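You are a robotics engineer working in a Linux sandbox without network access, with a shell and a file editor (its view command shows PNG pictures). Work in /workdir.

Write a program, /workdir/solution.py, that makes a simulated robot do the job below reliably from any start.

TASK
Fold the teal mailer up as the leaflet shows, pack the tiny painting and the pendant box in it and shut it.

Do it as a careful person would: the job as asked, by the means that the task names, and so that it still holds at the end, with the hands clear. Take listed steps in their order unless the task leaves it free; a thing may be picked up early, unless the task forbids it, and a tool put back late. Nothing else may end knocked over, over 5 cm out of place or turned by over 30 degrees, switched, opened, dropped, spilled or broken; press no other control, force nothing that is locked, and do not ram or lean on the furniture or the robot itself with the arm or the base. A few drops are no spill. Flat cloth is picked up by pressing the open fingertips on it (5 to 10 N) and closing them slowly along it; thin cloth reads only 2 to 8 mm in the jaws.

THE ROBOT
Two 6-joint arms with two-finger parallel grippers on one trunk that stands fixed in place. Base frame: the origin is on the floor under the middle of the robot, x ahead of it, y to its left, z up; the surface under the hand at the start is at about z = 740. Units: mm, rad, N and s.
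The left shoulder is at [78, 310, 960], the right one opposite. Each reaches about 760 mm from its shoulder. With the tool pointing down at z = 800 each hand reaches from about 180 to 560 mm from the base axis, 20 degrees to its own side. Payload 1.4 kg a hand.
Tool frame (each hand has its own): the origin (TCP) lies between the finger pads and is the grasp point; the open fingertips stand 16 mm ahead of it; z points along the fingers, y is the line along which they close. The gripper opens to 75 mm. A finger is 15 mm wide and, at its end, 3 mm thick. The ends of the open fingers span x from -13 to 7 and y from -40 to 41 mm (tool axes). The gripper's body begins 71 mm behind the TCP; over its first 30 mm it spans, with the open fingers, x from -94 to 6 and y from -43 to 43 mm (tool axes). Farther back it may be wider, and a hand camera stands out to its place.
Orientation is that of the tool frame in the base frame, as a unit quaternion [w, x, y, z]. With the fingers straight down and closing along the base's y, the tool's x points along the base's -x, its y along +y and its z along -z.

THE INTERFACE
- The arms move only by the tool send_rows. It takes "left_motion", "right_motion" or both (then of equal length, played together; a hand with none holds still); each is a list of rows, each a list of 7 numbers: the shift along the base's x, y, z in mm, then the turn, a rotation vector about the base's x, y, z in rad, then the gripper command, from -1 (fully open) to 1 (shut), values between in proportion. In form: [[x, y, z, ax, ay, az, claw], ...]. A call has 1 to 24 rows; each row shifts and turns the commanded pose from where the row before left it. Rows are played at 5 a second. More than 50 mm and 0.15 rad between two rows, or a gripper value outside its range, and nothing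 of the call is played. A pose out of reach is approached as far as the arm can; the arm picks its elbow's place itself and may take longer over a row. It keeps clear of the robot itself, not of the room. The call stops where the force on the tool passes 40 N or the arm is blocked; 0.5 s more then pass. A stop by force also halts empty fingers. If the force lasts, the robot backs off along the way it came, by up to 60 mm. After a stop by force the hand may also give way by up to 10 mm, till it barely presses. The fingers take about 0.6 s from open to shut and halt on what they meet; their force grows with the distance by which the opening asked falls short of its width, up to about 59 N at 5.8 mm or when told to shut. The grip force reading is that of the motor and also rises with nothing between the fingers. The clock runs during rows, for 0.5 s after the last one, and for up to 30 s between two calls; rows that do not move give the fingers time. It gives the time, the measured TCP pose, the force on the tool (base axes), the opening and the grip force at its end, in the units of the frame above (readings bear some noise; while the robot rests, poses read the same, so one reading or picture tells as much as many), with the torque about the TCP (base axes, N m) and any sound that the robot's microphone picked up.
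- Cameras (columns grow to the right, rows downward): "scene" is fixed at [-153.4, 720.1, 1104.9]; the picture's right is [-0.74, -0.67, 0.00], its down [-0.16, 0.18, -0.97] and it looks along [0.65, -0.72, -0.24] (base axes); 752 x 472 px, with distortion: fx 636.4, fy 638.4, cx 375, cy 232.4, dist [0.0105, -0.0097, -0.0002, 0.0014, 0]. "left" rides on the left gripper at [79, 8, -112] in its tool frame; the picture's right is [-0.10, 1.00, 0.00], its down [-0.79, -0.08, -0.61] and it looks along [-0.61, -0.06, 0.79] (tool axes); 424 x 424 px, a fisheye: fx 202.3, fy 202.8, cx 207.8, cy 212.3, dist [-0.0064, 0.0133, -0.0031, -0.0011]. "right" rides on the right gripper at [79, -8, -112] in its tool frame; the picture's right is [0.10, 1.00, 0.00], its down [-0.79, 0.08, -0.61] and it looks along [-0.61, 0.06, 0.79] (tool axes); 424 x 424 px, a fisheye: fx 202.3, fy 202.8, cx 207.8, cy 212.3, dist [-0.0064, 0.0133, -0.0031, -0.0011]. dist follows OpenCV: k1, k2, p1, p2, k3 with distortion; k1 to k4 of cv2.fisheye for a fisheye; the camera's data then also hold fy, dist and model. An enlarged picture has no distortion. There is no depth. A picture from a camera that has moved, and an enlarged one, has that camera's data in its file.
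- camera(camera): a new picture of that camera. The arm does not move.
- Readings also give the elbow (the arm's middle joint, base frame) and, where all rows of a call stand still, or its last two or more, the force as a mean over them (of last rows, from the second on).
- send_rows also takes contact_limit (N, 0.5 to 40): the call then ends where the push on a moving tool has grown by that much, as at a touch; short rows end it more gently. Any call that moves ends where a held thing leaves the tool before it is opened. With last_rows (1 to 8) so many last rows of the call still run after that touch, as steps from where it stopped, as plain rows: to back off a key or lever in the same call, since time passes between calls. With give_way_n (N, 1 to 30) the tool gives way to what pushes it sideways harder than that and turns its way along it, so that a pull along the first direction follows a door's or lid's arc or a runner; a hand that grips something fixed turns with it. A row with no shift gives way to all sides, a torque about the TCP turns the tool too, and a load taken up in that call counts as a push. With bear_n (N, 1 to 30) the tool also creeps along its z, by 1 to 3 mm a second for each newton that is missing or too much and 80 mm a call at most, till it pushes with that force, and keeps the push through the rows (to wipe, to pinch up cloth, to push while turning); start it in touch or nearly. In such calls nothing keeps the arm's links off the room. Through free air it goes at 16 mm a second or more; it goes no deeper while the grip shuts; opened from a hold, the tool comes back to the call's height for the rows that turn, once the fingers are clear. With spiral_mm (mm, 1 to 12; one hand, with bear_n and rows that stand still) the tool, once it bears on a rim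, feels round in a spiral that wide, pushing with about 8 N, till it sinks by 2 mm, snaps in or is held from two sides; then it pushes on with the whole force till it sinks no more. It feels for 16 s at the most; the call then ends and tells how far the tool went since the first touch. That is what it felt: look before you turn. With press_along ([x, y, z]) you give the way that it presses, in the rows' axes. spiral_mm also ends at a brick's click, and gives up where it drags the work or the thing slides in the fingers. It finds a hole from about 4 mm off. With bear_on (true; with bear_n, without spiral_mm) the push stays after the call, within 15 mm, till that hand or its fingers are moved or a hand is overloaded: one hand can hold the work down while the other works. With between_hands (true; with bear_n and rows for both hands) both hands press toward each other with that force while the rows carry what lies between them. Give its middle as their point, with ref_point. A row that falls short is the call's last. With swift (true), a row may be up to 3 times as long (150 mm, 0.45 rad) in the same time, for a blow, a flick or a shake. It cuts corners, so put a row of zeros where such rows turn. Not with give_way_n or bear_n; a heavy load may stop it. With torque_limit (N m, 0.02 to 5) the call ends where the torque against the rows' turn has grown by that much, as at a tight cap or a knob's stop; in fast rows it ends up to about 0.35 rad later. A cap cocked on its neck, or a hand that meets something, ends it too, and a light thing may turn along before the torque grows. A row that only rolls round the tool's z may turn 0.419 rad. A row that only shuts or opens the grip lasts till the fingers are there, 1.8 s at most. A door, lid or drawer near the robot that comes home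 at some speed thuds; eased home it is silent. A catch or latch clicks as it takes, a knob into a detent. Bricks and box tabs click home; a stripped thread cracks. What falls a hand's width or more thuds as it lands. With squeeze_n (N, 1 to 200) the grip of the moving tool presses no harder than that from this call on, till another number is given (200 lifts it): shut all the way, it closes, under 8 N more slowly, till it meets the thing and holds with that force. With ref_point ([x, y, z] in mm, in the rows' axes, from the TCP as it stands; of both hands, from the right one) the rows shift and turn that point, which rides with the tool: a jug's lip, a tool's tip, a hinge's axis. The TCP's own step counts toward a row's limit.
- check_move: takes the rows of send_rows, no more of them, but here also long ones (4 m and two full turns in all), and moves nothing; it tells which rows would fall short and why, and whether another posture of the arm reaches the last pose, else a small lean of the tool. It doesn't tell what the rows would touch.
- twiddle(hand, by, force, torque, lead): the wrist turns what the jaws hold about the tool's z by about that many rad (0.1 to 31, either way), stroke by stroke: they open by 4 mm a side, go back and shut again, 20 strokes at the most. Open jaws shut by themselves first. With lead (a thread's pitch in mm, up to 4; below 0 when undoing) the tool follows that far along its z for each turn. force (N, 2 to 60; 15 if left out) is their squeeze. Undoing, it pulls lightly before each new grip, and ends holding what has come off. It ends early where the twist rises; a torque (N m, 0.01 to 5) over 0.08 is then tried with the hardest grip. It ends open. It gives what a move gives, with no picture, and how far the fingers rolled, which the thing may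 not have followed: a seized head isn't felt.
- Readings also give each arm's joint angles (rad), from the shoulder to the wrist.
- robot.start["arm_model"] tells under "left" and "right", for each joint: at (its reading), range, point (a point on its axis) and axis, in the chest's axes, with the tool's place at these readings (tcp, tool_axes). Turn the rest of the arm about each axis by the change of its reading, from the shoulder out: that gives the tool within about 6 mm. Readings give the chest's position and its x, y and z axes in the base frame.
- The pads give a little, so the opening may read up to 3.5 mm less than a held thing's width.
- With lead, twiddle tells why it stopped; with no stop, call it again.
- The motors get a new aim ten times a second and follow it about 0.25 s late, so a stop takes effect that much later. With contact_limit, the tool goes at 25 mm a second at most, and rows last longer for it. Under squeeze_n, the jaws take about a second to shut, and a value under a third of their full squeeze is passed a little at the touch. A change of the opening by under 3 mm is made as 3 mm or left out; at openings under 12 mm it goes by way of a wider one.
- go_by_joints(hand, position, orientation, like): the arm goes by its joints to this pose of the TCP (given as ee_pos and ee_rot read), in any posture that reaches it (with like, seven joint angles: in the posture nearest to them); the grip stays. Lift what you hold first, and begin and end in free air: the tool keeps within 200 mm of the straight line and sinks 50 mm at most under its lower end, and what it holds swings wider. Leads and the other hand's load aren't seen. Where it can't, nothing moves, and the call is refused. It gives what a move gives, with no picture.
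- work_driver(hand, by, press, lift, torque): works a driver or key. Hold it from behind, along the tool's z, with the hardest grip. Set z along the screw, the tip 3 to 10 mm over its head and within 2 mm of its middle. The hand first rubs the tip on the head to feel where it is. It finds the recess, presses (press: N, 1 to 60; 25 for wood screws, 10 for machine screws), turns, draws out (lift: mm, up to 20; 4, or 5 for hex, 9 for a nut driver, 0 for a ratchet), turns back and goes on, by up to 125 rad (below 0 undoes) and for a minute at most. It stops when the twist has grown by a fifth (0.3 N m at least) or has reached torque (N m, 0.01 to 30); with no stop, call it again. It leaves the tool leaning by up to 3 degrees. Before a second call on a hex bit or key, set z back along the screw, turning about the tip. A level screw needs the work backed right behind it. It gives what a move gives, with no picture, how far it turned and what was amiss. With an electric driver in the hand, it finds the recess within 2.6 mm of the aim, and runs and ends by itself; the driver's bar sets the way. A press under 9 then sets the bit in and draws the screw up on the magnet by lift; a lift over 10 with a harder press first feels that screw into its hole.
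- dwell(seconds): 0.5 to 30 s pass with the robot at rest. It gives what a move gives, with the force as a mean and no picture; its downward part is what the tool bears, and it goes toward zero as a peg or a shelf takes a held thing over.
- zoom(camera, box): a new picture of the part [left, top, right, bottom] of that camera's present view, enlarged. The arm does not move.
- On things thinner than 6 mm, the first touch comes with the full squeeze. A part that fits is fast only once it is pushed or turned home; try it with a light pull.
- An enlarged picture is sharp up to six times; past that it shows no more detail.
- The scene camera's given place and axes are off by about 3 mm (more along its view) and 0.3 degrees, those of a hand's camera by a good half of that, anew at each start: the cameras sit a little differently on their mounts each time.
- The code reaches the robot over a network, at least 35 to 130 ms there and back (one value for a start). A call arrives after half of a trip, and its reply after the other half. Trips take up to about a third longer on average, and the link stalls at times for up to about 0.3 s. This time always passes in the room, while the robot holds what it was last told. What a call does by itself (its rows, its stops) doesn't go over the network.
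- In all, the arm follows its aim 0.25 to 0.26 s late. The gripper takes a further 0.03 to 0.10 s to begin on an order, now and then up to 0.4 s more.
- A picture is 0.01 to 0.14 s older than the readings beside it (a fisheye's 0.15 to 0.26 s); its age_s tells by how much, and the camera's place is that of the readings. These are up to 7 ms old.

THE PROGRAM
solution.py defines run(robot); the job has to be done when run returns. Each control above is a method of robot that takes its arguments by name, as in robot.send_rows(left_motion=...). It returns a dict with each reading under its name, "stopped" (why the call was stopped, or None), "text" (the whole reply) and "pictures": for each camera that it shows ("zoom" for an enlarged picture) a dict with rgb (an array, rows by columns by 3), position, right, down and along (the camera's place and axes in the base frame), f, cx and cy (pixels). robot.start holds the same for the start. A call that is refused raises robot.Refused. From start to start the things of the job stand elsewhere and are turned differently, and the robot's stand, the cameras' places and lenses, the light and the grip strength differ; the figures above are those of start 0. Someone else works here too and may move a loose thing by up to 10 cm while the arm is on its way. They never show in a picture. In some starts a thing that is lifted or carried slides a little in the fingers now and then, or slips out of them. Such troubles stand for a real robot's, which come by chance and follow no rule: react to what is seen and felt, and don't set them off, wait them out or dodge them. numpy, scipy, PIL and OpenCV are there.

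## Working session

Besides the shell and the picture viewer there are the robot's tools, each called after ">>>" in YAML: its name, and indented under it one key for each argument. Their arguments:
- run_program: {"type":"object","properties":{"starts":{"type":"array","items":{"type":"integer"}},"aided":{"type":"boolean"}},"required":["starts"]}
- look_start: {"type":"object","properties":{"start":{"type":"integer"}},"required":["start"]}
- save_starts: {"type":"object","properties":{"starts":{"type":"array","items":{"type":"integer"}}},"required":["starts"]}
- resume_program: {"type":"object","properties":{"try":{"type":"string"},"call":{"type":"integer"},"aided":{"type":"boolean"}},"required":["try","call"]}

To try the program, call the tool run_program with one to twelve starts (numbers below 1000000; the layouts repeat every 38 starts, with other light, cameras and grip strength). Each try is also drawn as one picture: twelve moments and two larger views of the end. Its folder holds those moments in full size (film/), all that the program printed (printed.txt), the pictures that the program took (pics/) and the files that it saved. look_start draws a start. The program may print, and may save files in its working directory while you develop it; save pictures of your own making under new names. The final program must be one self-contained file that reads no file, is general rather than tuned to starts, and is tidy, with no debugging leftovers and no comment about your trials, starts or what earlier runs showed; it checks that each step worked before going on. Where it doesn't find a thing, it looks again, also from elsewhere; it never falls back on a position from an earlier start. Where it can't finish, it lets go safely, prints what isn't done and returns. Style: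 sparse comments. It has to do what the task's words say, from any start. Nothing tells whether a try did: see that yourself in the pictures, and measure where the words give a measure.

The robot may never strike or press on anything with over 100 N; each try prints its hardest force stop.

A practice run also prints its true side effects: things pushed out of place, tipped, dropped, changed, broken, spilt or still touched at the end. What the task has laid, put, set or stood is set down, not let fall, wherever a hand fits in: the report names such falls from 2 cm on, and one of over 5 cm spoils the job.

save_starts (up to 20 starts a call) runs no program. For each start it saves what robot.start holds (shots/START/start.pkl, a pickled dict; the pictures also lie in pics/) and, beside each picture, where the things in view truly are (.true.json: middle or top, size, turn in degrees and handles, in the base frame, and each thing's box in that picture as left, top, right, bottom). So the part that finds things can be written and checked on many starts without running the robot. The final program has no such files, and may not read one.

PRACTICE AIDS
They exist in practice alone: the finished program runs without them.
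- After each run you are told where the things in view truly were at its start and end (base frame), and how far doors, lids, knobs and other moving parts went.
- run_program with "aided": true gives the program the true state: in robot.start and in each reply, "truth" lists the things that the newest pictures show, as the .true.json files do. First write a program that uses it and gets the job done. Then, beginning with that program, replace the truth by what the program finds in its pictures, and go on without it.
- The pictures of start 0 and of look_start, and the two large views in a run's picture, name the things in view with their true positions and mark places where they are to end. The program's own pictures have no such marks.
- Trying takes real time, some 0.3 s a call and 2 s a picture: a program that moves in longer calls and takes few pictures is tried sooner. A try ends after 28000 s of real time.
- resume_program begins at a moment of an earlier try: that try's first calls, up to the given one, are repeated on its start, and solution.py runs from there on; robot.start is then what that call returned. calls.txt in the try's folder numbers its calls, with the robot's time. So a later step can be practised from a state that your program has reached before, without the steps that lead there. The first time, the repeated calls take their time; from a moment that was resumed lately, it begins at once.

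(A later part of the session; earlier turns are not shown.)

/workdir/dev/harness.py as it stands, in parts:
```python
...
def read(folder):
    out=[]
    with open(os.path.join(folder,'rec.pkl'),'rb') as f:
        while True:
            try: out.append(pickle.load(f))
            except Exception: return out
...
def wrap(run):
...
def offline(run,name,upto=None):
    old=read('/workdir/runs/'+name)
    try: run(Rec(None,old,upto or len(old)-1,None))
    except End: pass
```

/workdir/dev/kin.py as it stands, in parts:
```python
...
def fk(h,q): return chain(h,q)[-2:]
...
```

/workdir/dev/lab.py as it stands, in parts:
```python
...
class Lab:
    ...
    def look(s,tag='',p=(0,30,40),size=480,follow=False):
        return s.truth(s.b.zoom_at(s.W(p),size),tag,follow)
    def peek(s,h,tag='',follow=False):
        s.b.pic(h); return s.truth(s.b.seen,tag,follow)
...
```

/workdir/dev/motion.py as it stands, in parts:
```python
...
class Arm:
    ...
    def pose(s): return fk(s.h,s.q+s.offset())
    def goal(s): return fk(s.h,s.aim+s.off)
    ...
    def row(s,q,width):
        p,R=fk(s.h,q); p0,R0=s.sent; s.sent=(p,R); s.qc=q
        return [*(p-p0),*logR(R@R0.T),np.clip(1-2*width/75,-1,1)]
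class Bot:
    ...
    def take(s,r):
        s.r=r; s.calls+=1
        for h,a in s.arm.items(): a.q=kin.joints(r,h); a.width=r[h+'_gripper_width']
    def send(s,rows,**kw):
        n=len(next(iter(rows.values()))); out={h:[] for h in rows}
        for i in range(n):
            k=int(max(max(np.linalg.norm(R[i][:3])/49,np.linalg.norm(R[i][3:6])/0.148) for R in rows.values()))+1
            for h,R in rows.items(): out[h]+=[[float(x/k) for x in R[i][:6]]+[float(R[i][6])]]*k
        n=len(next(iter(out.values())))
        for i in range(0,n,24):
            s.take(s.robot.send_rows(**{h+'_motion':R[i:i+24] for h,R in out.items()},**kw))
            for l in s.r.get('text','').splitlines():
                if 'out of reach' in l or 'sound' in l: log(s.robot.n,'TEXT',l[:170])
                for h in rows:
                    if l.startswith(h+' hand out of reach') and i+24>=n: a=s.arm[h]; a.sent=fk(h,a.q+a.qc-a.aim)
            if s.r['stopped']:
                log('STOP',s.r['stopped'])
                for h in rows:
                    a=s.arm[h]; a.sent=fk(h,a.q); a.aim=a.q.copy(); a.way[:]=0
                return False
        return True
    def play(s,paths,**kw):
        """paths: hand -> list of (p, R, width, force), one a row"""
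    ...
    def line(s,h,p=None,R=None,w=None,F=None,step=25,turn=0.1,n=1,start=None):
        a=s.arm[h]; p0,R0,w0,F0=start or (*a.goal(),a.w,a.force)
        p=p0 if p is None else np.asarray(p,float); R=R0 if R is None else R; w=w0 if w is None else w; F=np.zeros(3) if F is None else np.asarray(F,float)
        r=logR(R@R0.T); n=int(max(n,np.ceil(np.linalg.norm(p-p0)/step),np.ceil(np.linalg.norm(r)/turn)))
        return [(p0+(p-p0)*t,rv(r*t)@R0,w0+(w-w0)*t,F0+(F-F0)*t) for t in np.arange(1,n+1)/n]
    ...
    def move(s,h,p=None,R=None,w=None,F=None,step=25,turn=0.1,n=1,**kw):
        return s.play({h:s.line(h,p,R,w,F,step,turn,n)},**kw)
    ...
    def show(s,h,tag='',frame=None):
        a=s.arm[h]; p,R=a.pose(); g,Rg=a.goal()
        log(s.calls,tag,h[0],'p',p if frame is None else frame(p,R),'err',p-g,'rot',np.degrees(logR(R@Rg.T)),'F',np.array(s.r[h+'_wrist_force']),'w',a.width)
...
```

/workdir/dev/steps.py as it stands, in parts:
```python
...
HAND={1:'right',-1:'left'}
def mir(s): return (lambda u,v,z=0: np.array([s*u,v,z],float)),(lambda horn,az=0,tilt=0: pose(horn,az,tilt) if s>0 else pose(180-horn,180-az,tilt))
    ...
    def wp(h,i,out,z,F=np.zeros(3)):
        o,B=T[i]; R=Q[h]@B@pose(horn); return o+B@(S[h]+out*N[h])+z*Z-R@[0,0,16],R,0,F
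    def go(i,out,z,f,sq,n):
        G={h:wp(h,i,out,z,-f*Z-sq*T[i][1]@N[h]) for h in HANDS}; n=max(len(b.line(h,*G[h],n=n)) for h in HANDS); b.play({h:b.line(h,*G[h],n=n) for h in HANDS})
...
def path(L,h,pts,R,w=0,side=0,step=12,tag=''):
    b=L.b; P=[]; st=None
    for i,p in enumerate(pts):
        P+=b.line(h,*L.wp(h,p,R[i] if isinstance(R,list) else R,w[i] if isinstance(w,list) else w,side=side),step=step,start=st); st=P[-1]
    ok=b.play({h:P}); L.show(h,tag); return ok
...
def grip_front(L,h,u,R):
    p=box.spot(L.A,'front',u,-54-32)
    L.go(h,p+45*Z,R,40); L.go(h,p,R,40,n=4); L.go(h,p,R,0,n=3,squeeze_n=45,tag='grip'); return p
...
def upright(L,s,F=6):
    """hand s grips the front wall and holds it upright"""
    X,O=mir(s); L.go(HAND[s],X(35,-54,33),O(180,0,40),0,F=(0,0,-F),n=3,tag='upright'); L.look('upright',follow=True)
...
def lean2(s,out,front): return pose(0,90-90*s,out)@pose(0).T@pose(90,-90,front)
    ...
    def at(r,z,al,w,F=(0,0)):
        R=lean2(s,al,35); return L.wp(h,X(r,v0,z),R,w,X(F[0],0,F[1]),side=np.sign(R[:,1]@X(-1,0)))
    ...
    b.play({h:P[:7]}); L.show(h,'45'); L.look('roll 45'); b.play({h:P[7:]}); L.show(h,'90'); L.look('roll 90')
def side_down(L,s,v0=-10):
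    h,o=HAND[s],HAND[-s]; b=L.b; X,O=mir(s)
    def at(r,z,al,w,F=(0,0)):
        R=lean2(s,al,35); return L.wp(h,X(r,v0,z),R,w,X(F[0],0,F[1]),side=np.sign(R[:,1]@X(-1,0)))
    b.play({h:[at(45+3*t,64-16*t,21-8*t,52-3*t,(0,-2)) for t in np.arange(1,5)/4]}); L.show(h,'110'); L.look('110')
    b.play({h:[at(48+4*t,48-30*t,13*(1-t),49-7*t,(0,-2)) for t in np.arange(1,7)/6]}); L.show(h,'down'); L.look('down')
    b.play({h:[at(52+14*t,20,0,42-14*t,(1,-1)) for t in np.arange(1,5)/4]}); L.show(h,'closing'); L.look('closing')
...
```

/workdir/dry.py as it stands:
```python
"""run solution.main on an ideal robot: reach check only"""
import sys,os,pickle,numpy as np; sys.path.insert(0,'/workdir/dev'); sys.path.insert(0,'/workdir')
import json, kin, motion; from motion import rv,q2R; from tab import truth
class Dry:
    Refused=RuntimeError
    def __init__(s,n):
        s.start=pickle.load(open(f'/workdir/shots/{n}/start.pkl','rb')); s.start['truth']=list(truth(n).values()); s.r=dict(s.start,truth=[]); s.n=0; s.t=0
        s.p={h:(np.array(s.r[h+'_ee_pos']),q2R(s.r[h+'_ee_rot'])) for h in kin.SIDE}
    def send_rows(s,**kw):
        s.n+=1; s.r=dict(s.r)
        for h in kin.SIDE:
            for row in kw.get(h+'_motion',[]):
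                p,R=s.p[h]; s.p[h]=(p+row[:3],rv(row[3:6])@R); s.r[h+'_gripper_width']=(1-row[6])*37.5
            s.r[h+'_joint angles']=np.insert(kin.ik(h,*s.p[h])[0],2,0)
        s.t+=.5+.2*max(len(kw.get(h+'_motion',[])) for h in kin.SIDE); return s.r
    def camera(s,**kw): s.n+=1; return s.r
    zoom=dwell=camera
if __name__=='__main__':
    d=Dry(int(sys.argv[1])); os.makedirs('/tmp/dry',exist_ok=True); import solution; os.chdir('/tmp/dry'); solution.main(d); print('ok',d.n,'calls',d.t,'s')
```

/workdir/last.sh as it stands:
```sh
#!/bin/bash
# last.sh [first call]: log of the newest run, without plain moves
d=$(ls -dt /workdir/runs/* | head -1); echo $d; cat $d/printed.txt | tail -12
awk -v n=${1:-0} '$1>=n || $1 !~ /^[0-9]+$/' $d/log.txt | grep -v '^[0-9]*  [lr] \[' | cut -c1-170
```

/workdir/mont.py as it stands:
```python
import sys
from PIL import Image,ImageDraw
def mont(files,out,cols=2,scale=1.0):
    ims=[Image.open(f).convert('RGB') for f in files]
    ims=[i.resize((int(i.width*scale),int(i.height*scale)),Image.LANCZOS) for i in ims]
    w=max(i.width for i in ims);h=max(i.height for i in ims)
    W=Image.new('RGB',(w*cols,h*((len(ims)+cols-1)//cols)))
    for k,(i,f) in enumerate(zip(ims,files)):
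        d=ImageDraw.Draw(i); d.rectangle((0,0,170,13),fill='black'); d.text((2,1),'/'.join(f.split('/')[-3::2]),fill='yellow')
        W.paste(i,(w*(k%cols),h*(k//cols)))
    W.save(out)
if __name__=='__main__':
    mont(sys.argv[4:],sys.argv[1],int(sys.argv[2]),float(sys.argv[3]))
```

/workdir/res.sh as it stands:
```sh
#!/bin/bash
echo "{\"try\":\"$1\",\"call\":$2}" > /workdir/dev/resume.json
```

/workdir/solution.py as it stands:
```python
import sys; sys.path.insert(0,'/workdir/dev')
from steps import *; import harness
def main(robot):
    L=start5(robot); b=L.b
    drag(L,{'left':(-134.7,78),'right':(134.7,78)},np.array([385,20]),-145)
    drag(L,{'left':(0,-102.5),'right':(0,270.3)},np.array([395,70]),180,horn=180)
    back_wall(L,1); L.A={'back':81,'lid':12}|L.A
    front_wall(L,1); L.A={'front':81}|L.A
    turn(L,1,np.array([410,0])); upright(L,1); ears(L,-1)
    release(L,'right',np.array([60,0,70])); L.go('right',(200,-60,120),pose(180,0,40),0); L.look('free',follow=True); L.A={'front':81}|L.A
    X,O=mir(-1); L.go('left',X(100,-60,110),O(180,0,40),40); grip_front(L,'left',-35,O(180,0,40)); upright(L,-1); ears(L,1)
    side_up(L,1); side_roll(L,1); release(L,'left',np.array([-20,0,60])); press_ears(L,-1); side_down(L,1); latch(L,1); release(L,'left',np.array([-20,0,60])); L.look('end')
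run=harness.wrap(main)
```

View /workdir/v/b.png

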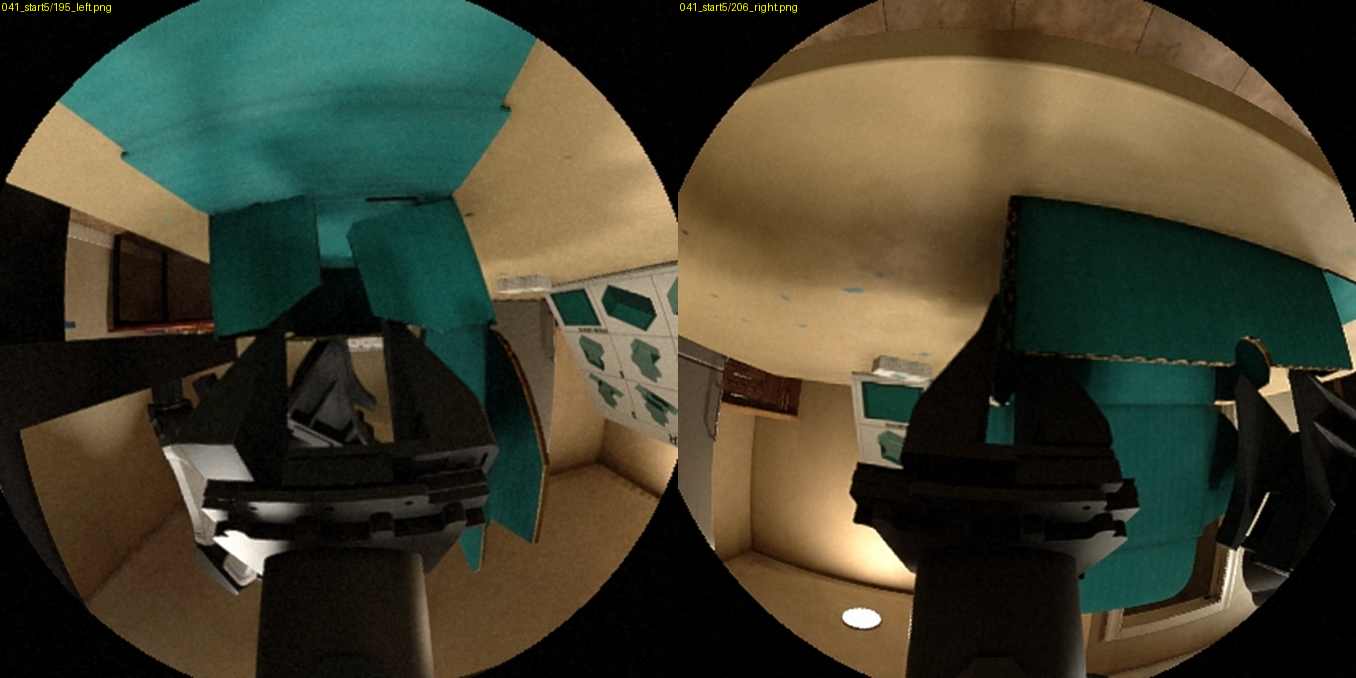

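View /workdir/v/c.png

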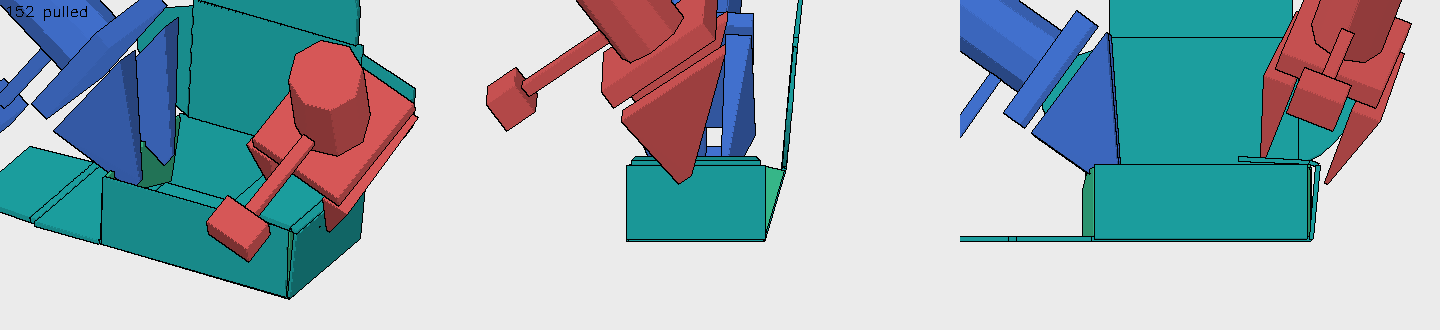

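```bash
cd /workdir
python3 - <<'EOF'
s=open('dev/steps.py').read()
i=s.index('def side_down')
s=s[:i]+'''def straddle(L,s,r,z,al,w,F=(0,0),v0=-10):
    X,O=mir(s); R=lean2(s,al,35); return L.wp(HAND[s],X(r,v0,z),R,w,X(F[0],0,F[1]),side=np.sign(R[:,1]@X(-1,0)))
def through(L,s,keys,step=8,tag='',**kw):
    h=HAND[s]; P=[]; st=None
    for k in keys:
        g=straddle(L,s,*k); P+=L.b.line(h,*g,step=step,start=st); st=P[-1]
    L.b.play({h:P},**kw); L.show(h,tag); L.look(tag)
def side_back(L,s):
    L.b.take(L.robot.dwell(seconds=4)); through(L,s,[(65,100,30,52),(150,125,40,52)],20,'back off')
def side_down(L,s):
    L.look('',follow=True)
    through(L,s,[(165,125,40,52),(165,88,40,52)],25,'ready')
    through(L,s,[(120,92,40,52),(85,90,35,52),(60,78,30,52,(0,-.5)),(45,64,21,52,(0,-1))],tag='90')
    through(L,s,[(48,48,13,49,(0,-2))],4,'110'); through(L,s,[(52,20,0,42,(0,-2))],5,'down')
    through(L,s,[(66,20,0,28,(1,-1))],4,'closing')
def release(L,h,d):
    p=L.at(h); R=L.B.T@L.b.arm[h].goal()[1]; L.go(h,p,R,30,n=3); L.go(h,p+d,R,30)
def brace(L,s):
    h=HAND[s]; b=L.b; X,O=mir(s); R=O(180,0,62)
    L.go(h,X(170,50,100),R,75); L.go(h,X(150,50,66),R,75); L.go(h,X(84,50,63),R,75,n=5,tag='in'); L.look('in')
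    L.go(h,X(81,16,62),R,75,F=(0,-1.5,0),n=6,tag='upright'); L.look('upright')
    L.go(h,X(81,16,52),R,75,F=(0,-1.5,-8),n=4,tag='braced'); L.look('braced'); L.peek(h)
def latch(L,s,v0=-10):
    h=HAND[s]; b=L.b; X,O=mir(s); R=lean2(s,0,35)
    L.go(h,X(83,v0,20),R,14,n=4); L.look('14'); L.go(h,X(85,v0,20),R,0,n=3,squeeze_n=30,tag='pinch'); L.look('pinched'); L.peek(h)
    L.go(h,X(80,v0,20),R,30,n=3,tag='open'); L.look('open')
def take_front(L,s):
    X,O=mir(s); L.look('free',follow=True); L.go(HAND[s],X(100,-70,130),O(180,0,40),40); L.A={'front':81}|L.A; grip_front(L,HAND[s],35*s,O(180,0,40)); upright(L,s)
def leave_front(L,s):
    X,O=mir(s); release(L,HAND[s],X(40,0,70)); L.go(HAND[s],X(200,-60,130),O(180,0,40),0)
'''
open('dev/steps.py','w').write(s)
s=open('solution.py').read()
s=s[:s.index("release(L,'left'")]+"""side_back(L,1); leave_front(L,-1); take_front(L,1); brace(L,-1); leave_front(L,1); side_down(L,1); latch(L,1)
run=harness.wrap(main)
"""
open('solution.py','w').write(s)
EOF
python3 dry.py 5; ./res.sh 039_start5 138
```

```text
ok 181 calls 225.30000000000007 s
```

>>> resume_program:
  try: "039_start5"
  call: 138
  aided: true

```text
start 5: the program ran to its end; ended at 331 s after 43 calls; force stops 0; side effects: post box left front ear is still touched; post box right side is still touched; post box right inner is still touched; picture: runs/042_start5/film.png
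truly, at the start (base frame, mm): teal mailer middle [424.0, -20.0, 741.0], turned -95.0 degrees; tiny painting middle [520.0, 312.0, 748.0], turned -130.0 degrees; teal mailer inside top [428.0, -20.0, 743.0], turned -95.0 degrees; pendant box middle [666.0, -204.0, 749.0], turned -121.0 degrees; teal mailer right inner wall middle [408.0, -202.0, 741.0], turned to 0.0 degrees (shut 90.0, open 0.0); teal mailer right wall top middle [411.0, -170.0, 741.0], turned to 0.0 degrees (shut 90.0, open 0.0); teal mailer left inner wall middle [440.0, 162.0, 741.0], turned to 0.0 degrees (shut 90.0, open 0.0); teal mailer right front ear middle [333.0, -121.0, 741.0], turned to -0.0 degrees (shut 90.0, open 0.0); teal mailer right outer wall middle [414.0, -137.0, 741.0], turned to -0.0 degrees (shut 90.0, open 0.0); teal mailer left wall top middle [437.0, 130.0, 741.0], turned to 0.0 degrees (shut 90.0, open 0.0); teal mailer left front ear middle [352.0, 96.0, 741.0], turned to -0.0 degrees (shut 90.0, open 0.0)
truly, at the end (base frame, mm): teal mailer middle [391.0, 6.0, 741.0], turned -87.0 degrees; tiny painting middle [520.0, 312.0, 748.0], turned -130.0 degrees; pendant box middle [666.0, -204.0, 749.0], turned -121.0 degrees; teal mailer right inner wall middle [394.0, -66.0, 777.0], turned to 93.2 degrees (shut 90.0, open 0.0); teal mailer right front ear middle [362.0, -81.0, 772.0], turned to 89.2 degrees (shut 90.0, open 0.0); teal mailer right outer wall middle [395.0, -83.0, 771.0], turned to 88.1 degrees (shut 90.0, open 0.0); teal mailer left back ear middle [421.0, 95.0, 772.0], turned to 84.6 degrees (shut 90.0, open 0.0); teal mailer right wall top middle [395.0, -81.0, 802.0], turned to 63.7 degrees (shut 90.0, open 0.0); teal mailer right back ear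 middle [429.0, -78.0, 772.0], turned to 89.2 degrees (shut 90.0, open 0.0); teal mailer left lid wing middle [443.0, 107.0, 853.0], turned to -0.5 degrees (shut 90.0, open 0.0); teal mailer left front ear middle [354.0, 92.0, 772.0], turned to 83.0 degrees (shut 90.0, open 0.0); teal mailer left outer wall middle [386.0, 124.0, 742.0], turned to 0.2 degrees (shut 90.0, open 0.0); teal mailer left wall top middle [384.0, 157.0, 742.0], turned to -0.0 degrees (shut 90.0, open 0.0); teal mailer front wall middle [334.0, 3.0, 771.0], turned to 84.4 degrees (shut 90.0, open 0.0); teal mailer back wall middle [448.0, 9.0, 771.0], turned to 83.7 degrees (shut 90.0, open 0.0); teal mailer left inner wall middle [383.0, 189.0, 742.0], turned to -0.0 degrees (shut 90.0, open 0.0)
truly, parts that move: teal mailer right inner wall turns from 90 (shut) to 0 (open) degrees: 0 at the start, 0 to 111.1 on the way, 93.2 at the end; teal mailer right wall top turns from 90 (shut) to 0 (open) degrees: 0 at the start, 0 to 75.3 on the way, 63.7 at the end; teal mailer left inner wall turns from 90 (shut) to 0 (open) degrees: 0 at the start, 0 to 0 on the way, -0 at the end; teal mailer right front ear turns from 90 (shut) to 0 (open) degrees: -0 at the start, -0 to 89.6 on the way, 89.2 at the end; teal mailer right outer wall turns from 90 (shut) to 0 (open) degrees: -0 at the start, -0 to 90 on the way, 88.1 at the end; teal mailer left wall top turns from 90 (shut) to 0 (open) degrees: 0 at the start, 0 to 0 on the way, -0 at the end; teal mailer left front ear turns from 90 (shut) to 0 (open) degrees: -0 at the start, -0 to 87.9 on the way, 83 at the end; teal mailer front wall turns from 90 (shut) to 0 (open) degrees: 91.5 at the start, 82.6 to 92.5 on the way, 84.4 at the end
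```

```bash
cd /workdir && ./last.sh 138; ls runs/042_start5/pics | grep png | tr '\n' ' '
```

```text
/workdir/runs/042_start5
138     roll 90 ([404.0, 8.0, 741.0], -88.0, 0) back=74 bearL=85 bearR=95 fearL=85 fearR=89 front=92 innerR=19 outerR=88 topR=66
140 back off r [151.9  -6.9 128.8] err [1.9 3.1 3.8] F [-1.6  1.9 -1.1] w 51.8
141     back off ([404.0, 8.0, 742.0], -88.0, 0) back=74 bearL=85 bearR=80 fearL=85 fearR=88 front=92 innerR=8 lid=11 outerR=47 topR=40
145     free ([404.0, 9.0, 741.0], -89.0, 0) bearL=85 bearR=80 fearL=85 fearR=83 innerR=8 lid=11 outerR=47 topR=40
149 grip r [ 35.4 -57.1  31.6] err [ 0.4 -3.9 -1.9] F [ 0.8 -0.1  1.2] w 2.3
150 upright r [ 37.2 -56.7  30.5] err [ 2.2 -2.7 -2.5] F [0.7 0.6 9.3] w 2.3
151     upright ([402.0, 8.0, 741.0], -89.0, 0) back=74 bearL=85 bearR=80 fearL=85 fearR=86 front=90 innerR=8 lid=11 outerR=46 topR=40
154 in l [-82.   49.9  63.8] err [ 2.  -0.1  0.8] F [ 0.3  1.6 -1.2] w 74.9
155     in ([402.0, 8.0, 741.0], -89.0, 0) back=74 bearL=85 bearR=80 fearL=85 fearR=86 front=90 innerR=8 lid=11 outerR=46 topR=40
156 upright l [-82.3  17.   63.4] err [-1.3  1.   1.4] F [-0.9  4.  -1.4] w 75.1
157     upright ([401.0, 8.0, 742.0], -89.0, 1) back=88 bearL=85 bearR=84 fearL=85 fearR=86 front=91 innerR=8 lid=11 outerR=45 topR=40
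158 braced l [-82.9  16.   51.7] err [-1.9 -0.  -0.3] F [-0.7  2.1 11.1] w 74.7
159     braced ([401.0, 8.0, 742.0], -89.0, 0) back=89 bearL=85 bearR=85 fearL=88 fearR=86 front=90 innerR=8 lid=11 outerR=45 topR=40
160      ([401.0, 8.0, 742.0], -89.0, 0) back=89 bearL=85 bearR=85 fearL=88 fearR=86 front=90 innerR=8 lid=11 outerR=45 topR=40
164      ([394.0, 9.0, 741.0], -88.0, 0) back=85 bearL=85 fearL=87 front=92 innerR=7 lid=11 topR=39
165 ready r [164.8 -14.4  85.6] err [-0.2 -4.4 -2.4] F [ 1.6 -0.2  1. ] w 52.0
166     ready ([394.0, 9.0, 741.0], -88.0, 0) back=85 bearL=85 fearL=87 fearR=88 front=92 innerR=7 lid=11 outerR=44 topR=39
167 90 r [43.2 -7.  68.4] err [-1.8  3.   4.4] F [ 2.5 -2.2  2.2] w 52.0
168     90 ([394.0, 9.0, 741.0], -88.0, 0) back=85 bearL=85 bearR=89 fearL=87 fearR=90 front=92 innerR=17 outerR=90 topR=72
169 110 r [42.9 -5.5 64.5] err [-5.1  4.5 16.5] F [ 7.5 -7.8 15. ] w 49.1
170     110 ([394.0, 9.0, 741.0], -88.0, 0) back=85 bearL=85 bearR=90 fearL=87 fearR=90 front=92 innerR=22 outerR=90 topR=71
171 down r [47.5 -5.9 23.8] err [-4.5  4.1  3.8] F [ 1.4 -1.2  2.8] w 40.7
172     down ([394.0, 9.0, 741.0], -88.0, 0) back=86 bearL=85 bearR=90 fearL=88 fearR=90 front=91 innerR=73 outerR=90 topR=72
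173 closing r [64.5 -9.1 19.7] err [-1.5  0.9 -0.3] F [-2.6  2.9 -1.9] w 28.3
174     closing ([393.0, 9.0, 741.0], -89.0, 0) back=86 bearL=85 bearR=90 fearL=87 fearR=90 front=91 innerR=87 outerR=90 topR=75
STOP stopped in row 4 (right hand): the held thing left the tool; the commanded pose is now the measured one
176     14 ([392.0, 9.0, 742.0], -89.0, 0) back=85 bearL=85 bearR=89 fearL=86 fearR=90 front=88 innerR=105 outerR=90 topR=70
177 pinch r [ 83.5 -10.2  20.1] err [-1.5 -0.2  0.1] F [-0.6  1.4 -0.3] w 8.6
178     pinched ([391.0, 10.0, 742.0], -89.0, 0) back=84 bearL=85 bearR=90 fearL=85 fearR=90 front=88 innerR=111 outerR=90 topR=69
179      ([391.0, 10.0, 742.0], -89.0, 0) back=84 bearL=85 bearR=90 fearL=85 fearR=90 front=88 innerR=111 outerR=90 topR=69
180 open r [78.5 -8.  21.2] err [-1.5  2.   1.2] F [ 2.4 -1.4  1.2] w 30.1
181     open ([391.0, 6.0, 741.0], -87.0, 0) back=84 bearL=85 bearR=89 fearL=83 fearR=89 front=84 innerR=93 outerR=88 topR=64
180_zoom.png 183_zoom.png 187_zoom.png 194_zoom.png 198_zoom.png 200_zoom.png 202_zoom.png 203_left.png 208_zoom.png 210_zoom.png 212_zoom.png 214_zoom.png 216_zoom.png 218_zoom.png 221_zoom.png 223_zoom.png 224_right.png 226_zoom.png 
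```

```bash
cd /workdir && cat > t.py <<'EOF'
import sys,os; sys.path.insert(0,'/workdir/dev'); sys.path.insert(0,'/workdir')
import harness, motion, numpy as np, solution
np.set_printoptions(precision=1)
os.chdir('/tmp/dry')
old=motion.Bot.take
def take(s,r):
    old(s,r); n=s.robot.n
    if int(sys.argv[2])<=n<=int(sys.argv[3]):
        print(n,r['time'],*['%s %s F %s w %.0f'%(h[0],s.arm[h].pose()[0]+s.arm[h].pose()[1]@[0,0,16]-[0,0,740],np.array(r[h+'_wrist_force']),s.arm[h].width) for h in motion.HANDS])
motion.Bot.take=take
harness.offline(solution.main,sys.argv[1])
EOF
python3 t.py 042_start5 149 181;  p=runs/042_start5/pics; python3 mont.py v/a.png 3 0.6 $p/{202,208,212,214,218,223}_zoom.png $p/203_left.png $p/224_right.png
```

```text
149 300.4 l [348.5 198.3 133. ] F [ 0.1 -0.1 -1. ] w 0 r [347.6 -27.4  31.6] F [-0.1 -0.8  1.2] w 2
150 301.6 l [348.5 198.3 133. ] F [ 0.2 -0.1 -1.3] w 0 r [347.9 -29.2  30.5] F [ 0.6 -0.7  9.3] w 2
152 303.3 l [451.9 183.3  96.9] F [-2.1 -1.3  0.6] w 75 r [347.7 -29.1  30.5] F [0.5 0.6 6.1] w 2
153 304.3 l [442.7 157.3  63. ] F [-0.2  0.5  1.1] w 75 r [347.7 -29.1  30.5] F [0.6 0.4 7.4] w 2
154 306.1 l [450.5  90.9  63.8] F [ 1.6 -0.3 -1.2] w 75 r [347.9 -28.9  30.6] F [0.8 0.4 8.1] w 2
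156 307.9 l [417.5  90.5  63.4] F [ 4.   1.  -1.4] w 75 r [347.9 -28.9  30.6] F [ 0.9 -0.1  8.1] w 2
158 309.4 l [416.5  91.2  51.7] F [ 2.1  0.7 11.1] w 75 r [347.9 -28.9  30.6] F [0.6 0.  6.9] w 2
161 310.7 l [413.3  91.2  47.9] F [ 1.7  1.  10.9] w 74 r [343.6 -36.   22.7] F [ 1.2  0.1 -1.8] w 30
162 312.0 l [413.3  91.2  47.9] F [3.5 1.1 9.6] w 74 r [356.6 -68.4 105.3] F [ 0.4  1.  -0.2] w 30
163 313.8 l [412.9  91.3  47.7] F [ 2.4  1.8 10.1] w 75 r [ 350.3 -196.7  132.3] F [-0.4  0.6 -1.9] w 0
165 318.5 l [412.9  91.2  47.8] F [ 2.5  0.  10.1] w 75 r [ 385.7 -176.1   68.9] F [-0.1 -1.6  1. ] w 52
167 322.7 l [413.3  91.1  47.9] F [ 2.4 -0.3  8.9] w 75 r [389.6 -58.6  58.7] F [-2.1 -2.6  2.2] w 52
169 324.1 l [413.3  91.2  47.8] F [2.5 0.5 9.4] w 75 r [391.3 -57.8  58.2] F [-7.5 -7.8 15. ] w 49
171 325.7 l [412.5  90.7  48.3] F [2.6 2.2 9.9] w 75 r [390.7 -59.7  23.4] F [-1.2 -1.4  2.8] w 41
173 326.8 l [411.8  90.5  48.5] F [ 2.7  1.  10. ] w 75 r [387.7 -69.8  19.6] F [ 2.8  2.7 -1.9] w 28
175 328.8 l [411.9  90.4  50.1] F [-0.3 -0.3  0.8] w 75 r [386.3 -72.7  20.1] F [0.5 0.3 0. ] w 13
177 330.0 l [411.9  90.4  50.1] F [-0.3  0.1  0.3] w 75 r [386.7 -74.8  20.1] F [ 1.4  0.6 -0.3] w 9
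180 331.3 l [412.1  90.4  50.1] F [ 0.1  0.  -0.6] w 75 r [388.7 -69.7  21.2] F [-1.3 -2.4  1.2] w 30
```

View /workdir/v/a.png

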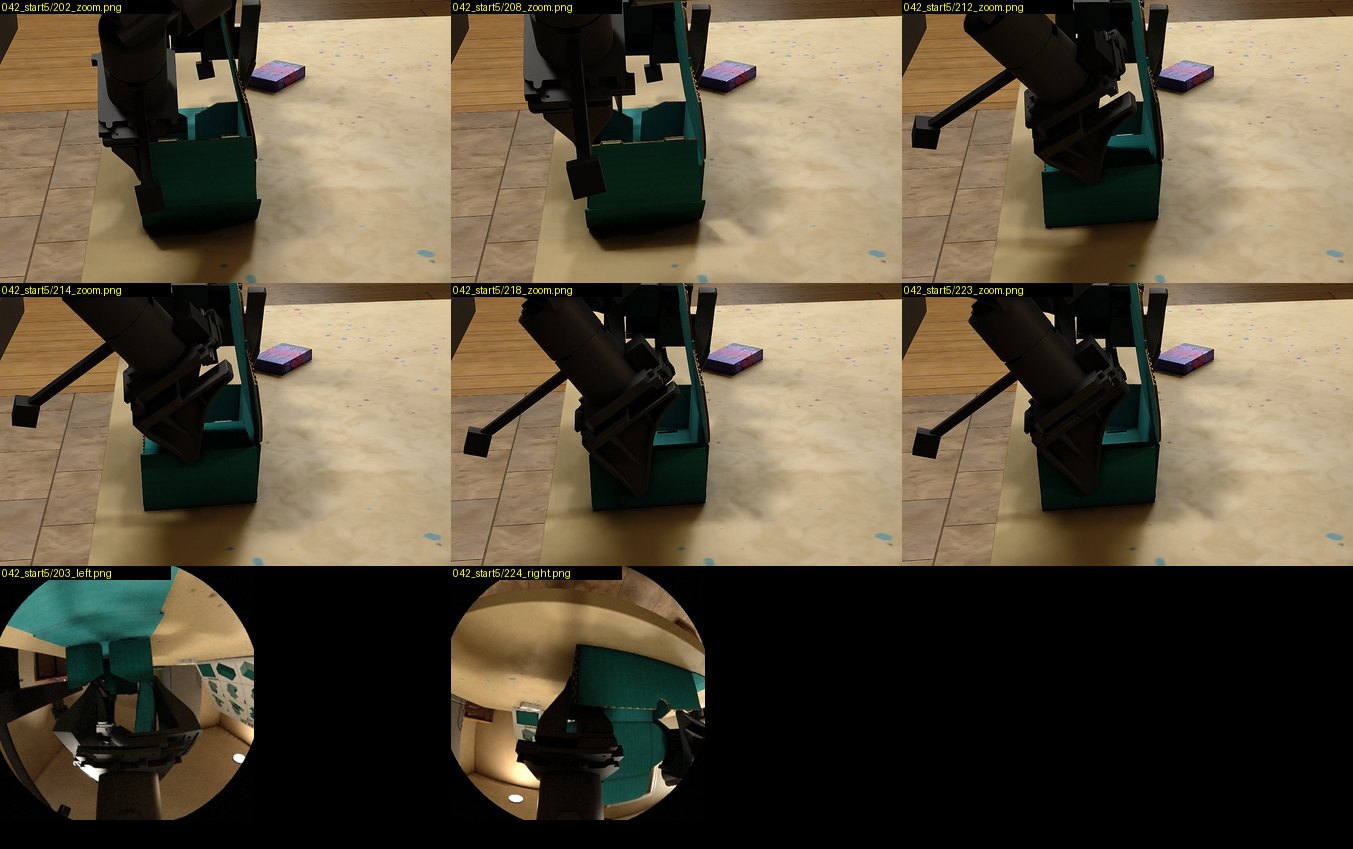

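```bash
cd /workdir
python3 - <<'EOF'
s=open('dev/motion.py').read()
s=s.replace("""                for h in rows:
                    a=s.arm[h]; a.sent=fk(h,a.q); a.aim=a.q.copy(); a.way[:]=0
                return False""","""                for h,a in s.arm.items():
                    a.sent=fk(h,a.q)
                    if s.robot.n<=s.legacy and h in rows: a.aim=a.q.copy(); a.way[:]=0
                if s.robot.n>s.legacy and 'left the tool' in s.r['stopped'] and depth<2:
                    s.send({h:[a.row(a.qc,a.w)] for h,a in s.arm.items()},depth+1,**kw)
                return False""").replace("def send(s,rows,**kw):","legacy=0\n    def send(s,rows,depth=0,**kw):")
open('dev/motion.py','w').write(s)
s=open('dev/steps.py').read()
s+='''def root(L,s):
    through(L,s,[(50,22,0,44),(50,50,10,44),(62,62,25,34),(73,64,35,22)],6,'root')
    through(L,s,[(73,56,35,22,(0,-6))],2,'press'); L.b.take(L.robot.dwell(seconds=6)); L.look('pressed')
    through(L,s,[(62,50,20,32,(0,-1)),(56,36,8,38,(0,-1)),(60,20,0,34,(0,-1))],5,'down')
'''
open('dev/steps.py','w').write(s)
s=open('solution.py').read()
s=s.replace("side_down(L,1); latch(L,1)","side_down(L,1); root(L,1); latch(L,1)")
open('solution.py','w').write(s)
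EOF
./res.sh 042_start5 174
```

```text
(no output)
```

>>> resume_program:
  try: "042_start5"
  call: 174
  aided: true

```text
start 5: the program ran to its end; ended at 349 s after 16 calls; force stops 0; side effects: post box left front ear is still touched; post box right side is still touched; post box right inner is still touched; post box left dust is still touched; picture: runs/043_start5/film.png
truly, at the start (base frame, mm): teal mailer middle [424.0, -20.0, 741.0], turned -95.0 degrees; tiny painting middle [520.0, 312.0, 748.0], turned -130.0 degrees; teal mailer inside top [428.0, -20.0, 743.0], turned -95.0 degrees; pendant box middle [666.0, -204.0, 749.0], turned -121.0 degrees; teal mailer right inner wall middle [408.0, -202.0, 741.0], turned to 0.0 degrees (shut 90.0, open 0.0); teal mailer right wall top middle [411.0, -170.0, 741.0], turned to 0.0 degrees (shut 90.0, open 0.0); teal mailer left inner wall middle [440.0, 162.0, 741.0], turned to 0.0 degrees (shut 90.0, open 0.0); teal mailer right front ear middle [333.0, -121.0, 741.0], turned to -0.0 degrees (shut 90.0, open 0.0); teal mailer right outer wall middle [414.0, -137.0, 741.0], turned to -0.0 degrees (shut 90.0, open 0.0); teal mailer left wall top middle [437.0, 130.0, 741.0], turned to 0.0 degrees (shut 90.0, open 0.0); teal mailer left front ear middle [352.0, 96.0, 741.0], turned to -0.0 degrees (shut 90.0, open 0.0)
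truly, at the end (base frame, mm): teal mailer middle [390.0, 9.0, 741.0], turned -88.0 degrees; tiny painting middle [520.0, 312.0, 748.0], turned -130.0 degrees; pendant box middle [666.0, -204.0, 749.0], turned -121.0 degrees; teal mailer right inner wall middle [392.0, -62.0, 777.0], turned to 90.3 degrees (shut 90.0, open 0.0); teal mailer right outer wall middle [392.0, -80.0, 771.0], turned to 88.9 degrees (shut 90.0, open 0.0); teal mailer right front ear middle [363.0, -77.0, 769.0], turned to 89.4 degrees (shut 90.0, open 0.0); teal mailer left back ear middle [421.0, 97.0, 772.0], turned to 84.6 degrees (shut 90.0, open 0.0); teal mailer right wall top middle [392.0, -77.0, 802.0], turned to 65.1 degrees (shut 90.0, open 0.0); teal mailer right back ear middle [426.0, -75.0, 772.0], turned to 89.3 degrees (shut 90.0, open 0.0); teal mailer left front ear middle [358.0, 95.0, 769.0], turned to 85.3 degrees (shut 90.0, open 0.0); teal mailer left lid wing middle [443.0, 109.0, 853.0], turned to -0.6 degrees (shut 90.0, open 0.0); teal mailer left outer wall middle [386.0, 127.0, 742.0], turned to 0.2 degrees (shut 90.0, open 0.0); teal mailer left wall top middle [385.0, 160.0, 742.0], turned to -0.0 degrees (shut 90.0, open 0.0); teal mailer front wall middle [337.0, 8.0, 771.0], turned to 91.5 degrees (shut 90.0, open 0.0); teal mailer back wall middle [447.0, 11.0, 771.0], turned to 83.9 degrees (shut 90.0, open 0.0); teal mailer right lid wing middle [449.0, -88.0, 853.0], turned to -1.2 degrees (shut 90.0, open 0.0)
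truly, parts that move: teal mailer right inner wall turns from 90 (shut) to 0 (open) degrees: 0 at the start, 0 to 111.3 on the way, 90.3 at the end; teal mailer right wall top turns from 90 (shut) to 0 (open) degrees: 0 at the start, 0 to 75.3 on the way, 65.1 at the end; teal mailer left inner wall turns from 90 (shut) to 0 (open) degrees: 0 at the start, 0 to 0 on the way, -0 at the end; teal mailer right front ear turns from 90 (shut) to 0 (open) degrees: -0 at the start, -0 to 89.7 on the way, 89.4 at the end; teal mailer right outer wall turns from 90 (shut) to 0 (open) degrees: -0 at the start, -0 to 90.1 on the way, 88.9 at the end; teal mailer left wall top turns from 90 (shut) to 0 (open) degrees: 0 at the start, 0 to 0 on the way, -0 at the end; teal mailer left front ear turns from 90 (shut) to 0 (open) degrees: -0 at the start, -0 to 87.9 on the way, 85.3 at the end; teal mailer front wall turns from 90 (shut) to 0 (open) degrees: 91.5 at the start, 82.6 to 92.5 on the way, 91.5 at the end
```

```bash
cd /workdir && ./last.sh 174; ls runs/043_start5/pics | grep png | tr '\n' ' '
```

```text
/workdir/runs/043_start5
174     closing ([393.0, 9.0, 741.0], -89.0, 0) back=86 bearL=85 bearR=90 fearL=87 fearR=90 front=91 innerR=87 outerR=90 topR=75
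175 root r [ 78.7 -14.7  60. ] err [ 5.7 -4.7 -4. ] F [-0.3 -0.5  0.5] w 20.7
176     root ([390.0, 8.0, 742.0], -89.0, 0) back=84 bearL=85 bearR=88 fearL=84 fearR=89 front=92 innerR=75 outerR=84 topR=57
177 press r [ 77.3 -13.9  53. ] err [ 4.3 -3.9 -3. ] F [ 0.3 -0.5  6.8] w 20.7
178     press ([390.0, 8.0, 741.0], -89.0, 0) back=85 bearL=85 bearR=89 fearL=84 fearR=89 front=92 innerR=83 outerR=87 topR=63
180     pressed ([390.0, 8.0, 741.0], -89.0, 0) back=85 bearL=85 bearR=89 fearL=85 fearR=89 front=92 innerR=82 outerR=87 topR=64
181 down r [56.5 -6.2 23.6] err [-3.5  3.8  3.6] F [ 0.9 -1.5  1.2] w 33.5
182     down ([391.0, 9.0, 741.0], -88.0, 0) back=84 bearL=85 bearR=89 fearL=85 fearR=89 front=92 innerR=88 outerR=88 topR=66
STOP stopped in row 4 (right hand): the held thing left the tool; the commanded pose is now the measured one
185     14 ([390.0, 9.0, 741.0], -88.0, 0) back=84 bearL=85 bearR=90 fearL=85 fearR=90 front=91 innerR=107 outerR=90 topR=69
186 pinch r [83.  -8.2 21.8] err [-2.   1.8  1.8] F [-2.5  2.1  0.3] w 8.6
187     pinched ([390.0, 9.0, 741.0], -88.0, 0) back=84 bearL=85 bearR=90 fearL=85 fearR=90 front=91 innerR=111 outerR=90 topR=69
188      ([390.0, 9.0, 741.0], -88.0, 0) back=84 bearL=85 bearR=90 fearL=85 fearR=90 front=91 innerR=111 outerR=90 topR=69
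189 open r [74.5 -6.8 22.6] err [-5.5  3.2  2.6] F [ 1.5 -1.   1.4] w 30.2
190     open ([390.0, 9.0, 741.0], -88.0, 0) back=84 bearL=85 bearR=89 fearL=85 fearR=89 front=92 innerR=90 outerR=89 topR=65
219_zoom.png 222_zoom.png 224_zoom.png 226_zoom.png 228_zoom.png 231_zoom.png 233_zoom.png 234_right.png 236_zoom.png 
```

```bash
cd /workdir && python3 - <<'EOF'
s=open('dev/steps.py').read()
s+='''def soft_leave(L,s):
    h=HAND[s]; o=HAND[-s]; X,O=mir(s); b=L.b
    b.move(o,F=L.B@[0,-1,-4],n=3); L.show(o); p,R=b.arm[h].pose(); b.move(h,p,F=np.zeros(3),n=3); L.show(h); L.look('relaxed')
    b.move(h,w=20,n=4); L.look('opened'); b.move(h,p+60*Z,w=20); L.go(h,X(200,-70,150),O(180,0,40),0); L.look('left')
'''
s=s.replace("""    through(L,s,[(48,48,13,49,(0,-2))],4,'110'); through(L,s,[(52,20,0,42,(0,-2))],5,'down')
""","""    through(L,s,[(47,55,17,50,(0,-1))],3,'100'); through(L,s,[(48,46,13,49,(0,-1))],3,'110'); through(L,s,[(52,20,0,42,(0,-1))],5,'down')
""")
open('dev/steps.py','w').write(s)
s=open('solution.py').read()
s=s.replace("leave_front(L,1); side_down(L,1); root(L,1); latch(L,1)","soft_leave(L,1); side_down(L,1); latch(L,1)")
open('solution.py','w').write(s)
EOF
./res.sh 042_start5 160
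```

```text
(no output)
```

>>> resume_program:
  try: "042_start5"
  call: 160
  aided: true

```text
start 5: the program ran to its end; ended at 337 s after 28 calls; force stops 0; side effects: post box right side is still touched; post box right inner is still touched; post box left front ear is still touched; picture: runs/044_start5/film.png
truly, at the start (base frame, mm): teal mailer middle [424.0, -20.0, 741.0], turned -95.0 degrees; tiny painting middle [520.0, 312.0, 748.0], turned -130.0 degrees; teal mailer inside top [428.0, -20.0, 743.0], turned -95.0 degrees; pendant box middle [666.0, -204.0, 749.0], turned -121.0 degrees; teal mailer right inner wall middle [408.0, -202.0, 741.0], turned to 0.0 degrees (shut 90.0, open 0.0); teal mailer right wall top middle [411.0, -170.0, 741.0], turned to 0.0 degrees (shut 90.0, open 0.0); teal mailer left inner wall middle [440.0, 162.0, 741.0], turned to 0.0 degrees (shut 90.0, open 0.0); teal mailer right front ear middle [333.0, -121.0, 741.0], turned to -0.0 degrees (shut 90.0, open 0.0); teal mailer right outer wall middle [414.0, -137.0, 741.0], turned to -0.0 degrees (shut 90.0, open 0.0); teal mailer left wall top middle [437.0, 130.0, 741.0], turned to 0.0 degrees (shut 90.0, open 0.0); teal mailer left front ear middle [352.0, 96.0, 741.0], turned to -0.0 degrees (shut 90.0, open 0.0)
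truly, at the end (base frame, mm): teal mailer middle [394.0, 8.0, 741.0], turned -88.0 degrees; tiny painting middle [520.0, 312.0, 748.0], turned -130.0 degrees; pendant box middle [666.0, -204.0, 749.0], turned -121.0 degrees; teal mailer right inner wall middle [397.0, -63.0, 777.0], turned to 87.1 degrees (shut 90.0, open 0.0); teal mailer right outer wall middle [398.0, -81.0, 771.0], turned to 88.0 degrees (shut 90.0, open 0.0); teal mailer right front ear middle [368.0, -78.0, 769.0], turned to 89.4 degrees (shut 90.0, open 0.0); teal mailer left back ear middle [424.0, 96.0, 772.0], turned to 84.6 degrees (shut 90.0, open 0.0); teal mailer right wall top middle [397.0, -79.0, 802.0], turned to 68.2 degrees (shut 90.0, open 0.0); teal mailer right back ear middle [431.0, -76.0, 772.0], turned to 89.1 degrees (shut 90.0, open 0.0); teal mailer left front ear middle [360.0, 95.0, 769.0], turned to 81.6 degrees (shut 90.0, open 0.0); teal mailer left lid wing middle [447.0, 109.0, 853.0], turned to -0.6 degrees (shut 90.0, open 0.0); teal mailer left outer wall middle [389.0, 126.0, 742.0], turned to 0.5 degrees (shut 90.0, open 0.0); teal mailer left wall top middle [388.0, 159.0, 742.0], turned to -0.0 degrees (shut 90.0, open 0.0); teal mailer front wall middle [341.0, 6.0, 771.0], turned to 91.4 degrees (shut 90.0, open 0.0); teal mailer back wall middle [451.0, 10.0, 771.0], turned to 83.4 degrees (shut 90.0, open 0.0); teal mailer right lid wing middle [455.0, -88.0, 853.0], turned to -1.3 degrees (shut 90.0, open 0.0)
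truly, parts that move: teal mailer right inner wall turns from 90 (shut) to 0 (open) degrees: 0 at the start, 0 to 112.7 on the way, 87.1 at the end; teal mailer right wall top turns from 90 (shut) to 0 (open) degrees: 0 at the start, 0 to 96.7 on the way, 68.2 at the end; teal mailer left inner wall turns from 90 (shut) to 0 (open) degrees: 0 at the start, 0 to 0 on the way, -0 at the end; teal mailer right front ear turns from 90 (shut) to 0 (open) degrees: -0 at the start, -0 to 89.7 on the way, 89.4 at the end; teal mailer right outer wall turns from 90 (shut) to 0 (open) degrees: -0 at the start, -0 to 90.2 on the way, 88 at the end; teal mailer left wall top turns from 90 (shut) to 0 (open) degrees: 0 at the start, 0 to 0 on the way, -0 at the end; teal mailer left front ear turns from 90 (shut) to 0 (open) degrees: -0 at the start, -0 to 88.6 on the way, 81.6 at the end; teal mailer front wall turns from 90 (shut) to 0 (open) degrees: 91.5 at the start, 82.6 to 92.5 on the way, 91.4 at the end
```

```bash
cd /workdir && ./last.sh 160; ls runs/044_start5/pics | grep png | tr '\n' ' '
```

```text
/workdir/runs/044_start5
160      ([401.0, 8.0, 742.0], -89.0, 0) back=89 bearL=85 bearR=85 fearL=88 fearR=86 front=90 innerR=8 lid=11 outerR=45 topR=40
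163     relaxed ([401.0, 8.0, 742.0], -89.0, 0) back=89 bearL=85 bearR=85 fearL=89 fearR=86 front=90 innerR=8 lid=11 outerR=45 topR=40
165     opened ([397.0, 8.0, 741.0], -88.0, 0) back=85 bearL=85 bearR=81 fearL=85 fearR=88 front=92 innerR=8 outerR=45 topR=40
168     left ([396.0, 8.0, 741.0], -88.0, 0) back=85 bearL=85 fearL=85 front=92 innerR=8 lid=11 topR=40
169      ([396.0, 8.0, 741.0], -88.0, 0) back=85 bearL=85 fearL=85 front=92 innerR=8 lid=11 topR=40
170 ready r [165.4 -18.1  82.2] err [ 0.4 -8.1 -5.8] F [0.2 0.1 0.9] w 52.0
171     ready ([396.0, 8.0, 741.0], -88.0, 0) back=85 bearL=85 fearL=85 fearR=88 front=92 innerR=8 lid=11 outerR=45 topR=40
172 90 r [44.8 -7.9 68.8] err [-0.2  2.1  4.8] F [ 1.7 -1.7  2.6] w 52.0
173     90 ([396.0, 8.0, 741.0], -88.0, 0) back=85 bearL=85 bearR=90 fearL=85 fearR=90 front=92 innerR=18 outerR=90 topR=71
174 100 r [43.4 -6.8 65.4] err [-3.6  3.2 10.4] F [ 5.2 -5.   8.7] w 49.1
175     100 ([397.0, 9.0, 741.0], -88.0, 0) back=85 bearL=85 bearR=90 fearL=85 fearR=90 front=92 innerR=21 outerR=90 topR=72
176 110 r [42.2 -5.5 64.7] err [-5.8  4.5 18.7] F [ 7.4 -8.9 14.9] w 49.1
177     110 ([397.0, 9.0, 741.0], -88.0, 0) back=85 bearL=85 bearR=90 fearL=85 fearR=90 front=92 innerR=24 outerR=90 topR=69
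178 down r [46.4 -5.  26.1] err [-5.6  5.   6.1] F [ 1.2 -0.8  2.2] w 42.5
179     down ([397.0, 9.0, 741.0], -88.0, 0) back=85 bearL=85 bearR=90 fearL=85 fearR=90 front=91 innerR=50 outerR=90 topR=91
180 closing r [63.9 -8.4 23.2] err [-2.1  1.6  3.2] F [-2.9  0.9 -0.4] w 27.5
181     closing ([394.0, 6.0, 741.0], -89.0, 0) back=86 bearL=85 bearR=90 fearL=81 fearR=90 front=91 innerR=61 outerR=90 topR=97
183     14 ([394.0, 8.0, 742.0], -88.0, 0) back=84 bearL=85 bearR=90 fearL=82 fearR=90 front=91 innerR=100 outerR=90 topR=72
184 pinch r [83.5 -8.  23.6] err [-1.5  2.   3.6] F [-3.6  1.3  0. ] w 8.6
185     pinched ([394.0, 8.0, 742.0], -88.0, 0) back=84 bearL=85 bearR=90 fearL=82 fearR=90 front=91 innerR=113 outerR=90 topR=67
186      ([394.0, 8.0, 742.0], -88.0, 0) back=84 bearL=85 bearR=90 fearL=82 fearR=90 front=91 innerR=113 outerR=90 topR=67
187 open r [75.2 -6.1 24.6] err [-4.8  3.9  4.6] F [ 1.7 -0.9  1.1] w 29.7
188     open ([394.0, 8.0, 741.0], -88.0, 0) back=83 bearL=85 bearR=89 fearL=82 fearR=89 front=91 innerR=87 outerR=88 topR=68
204_left.png 208_zoom.png 210_zoom.png 213_zoom.png 214_zoom.png 216_zoom.png 218_zoom.png 221_zoom.png 223_zoom.png 225_zoom.png 227_zoom.png 229_zoom.png 231_zoom.png 232_right.png 234_zoom.png 
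```

```bash
cd /workdir
python3 - <<'EOF'
s=open('dev/steps.py').read()
s+='''def latch2(L,s,v0=-10):
    h=HAND[s]; b=L.b; X,O=mir(s); R=lean2(s,0,35)
    L.go(h,X(81,v0,20),R,18,n=3); L.look('18')
    for w in(14,11): L.go(h,X(89.5-w/2,v0,20),R,w,n=3,tag='w'); L.look(str(w))
    L.go(h,X(85,v0,20),R,0,n=8,squeeze_n=5,tag='light'); L.look('light'); log(b.r[h+'_grasp_force'])
    L.go(h,X(85,v0,17),R,0,F=(0,0,-8),n=5,tag='drag'); L.look('drag')
    L.go(h,X(85,v0,14),R,0,F=(0,0,-16),n=5,squeeze_n=10,tag='drag'); L.look('drag')
    L.go(h,X(85,v0,14),R,0,n=3); L.go(h,X(80,v0,18),R,30,n=4,tag='open'); L.look('open')
'''
open('dev/steps.py','w').write(s)
s=open('solution.py').read()
s=s.replace("latch(L,1)","latch2(L,1)")
open('solution.py','w').write(s)
EOF
./res.sh 044_start5 181
```

```text
(no output)
```

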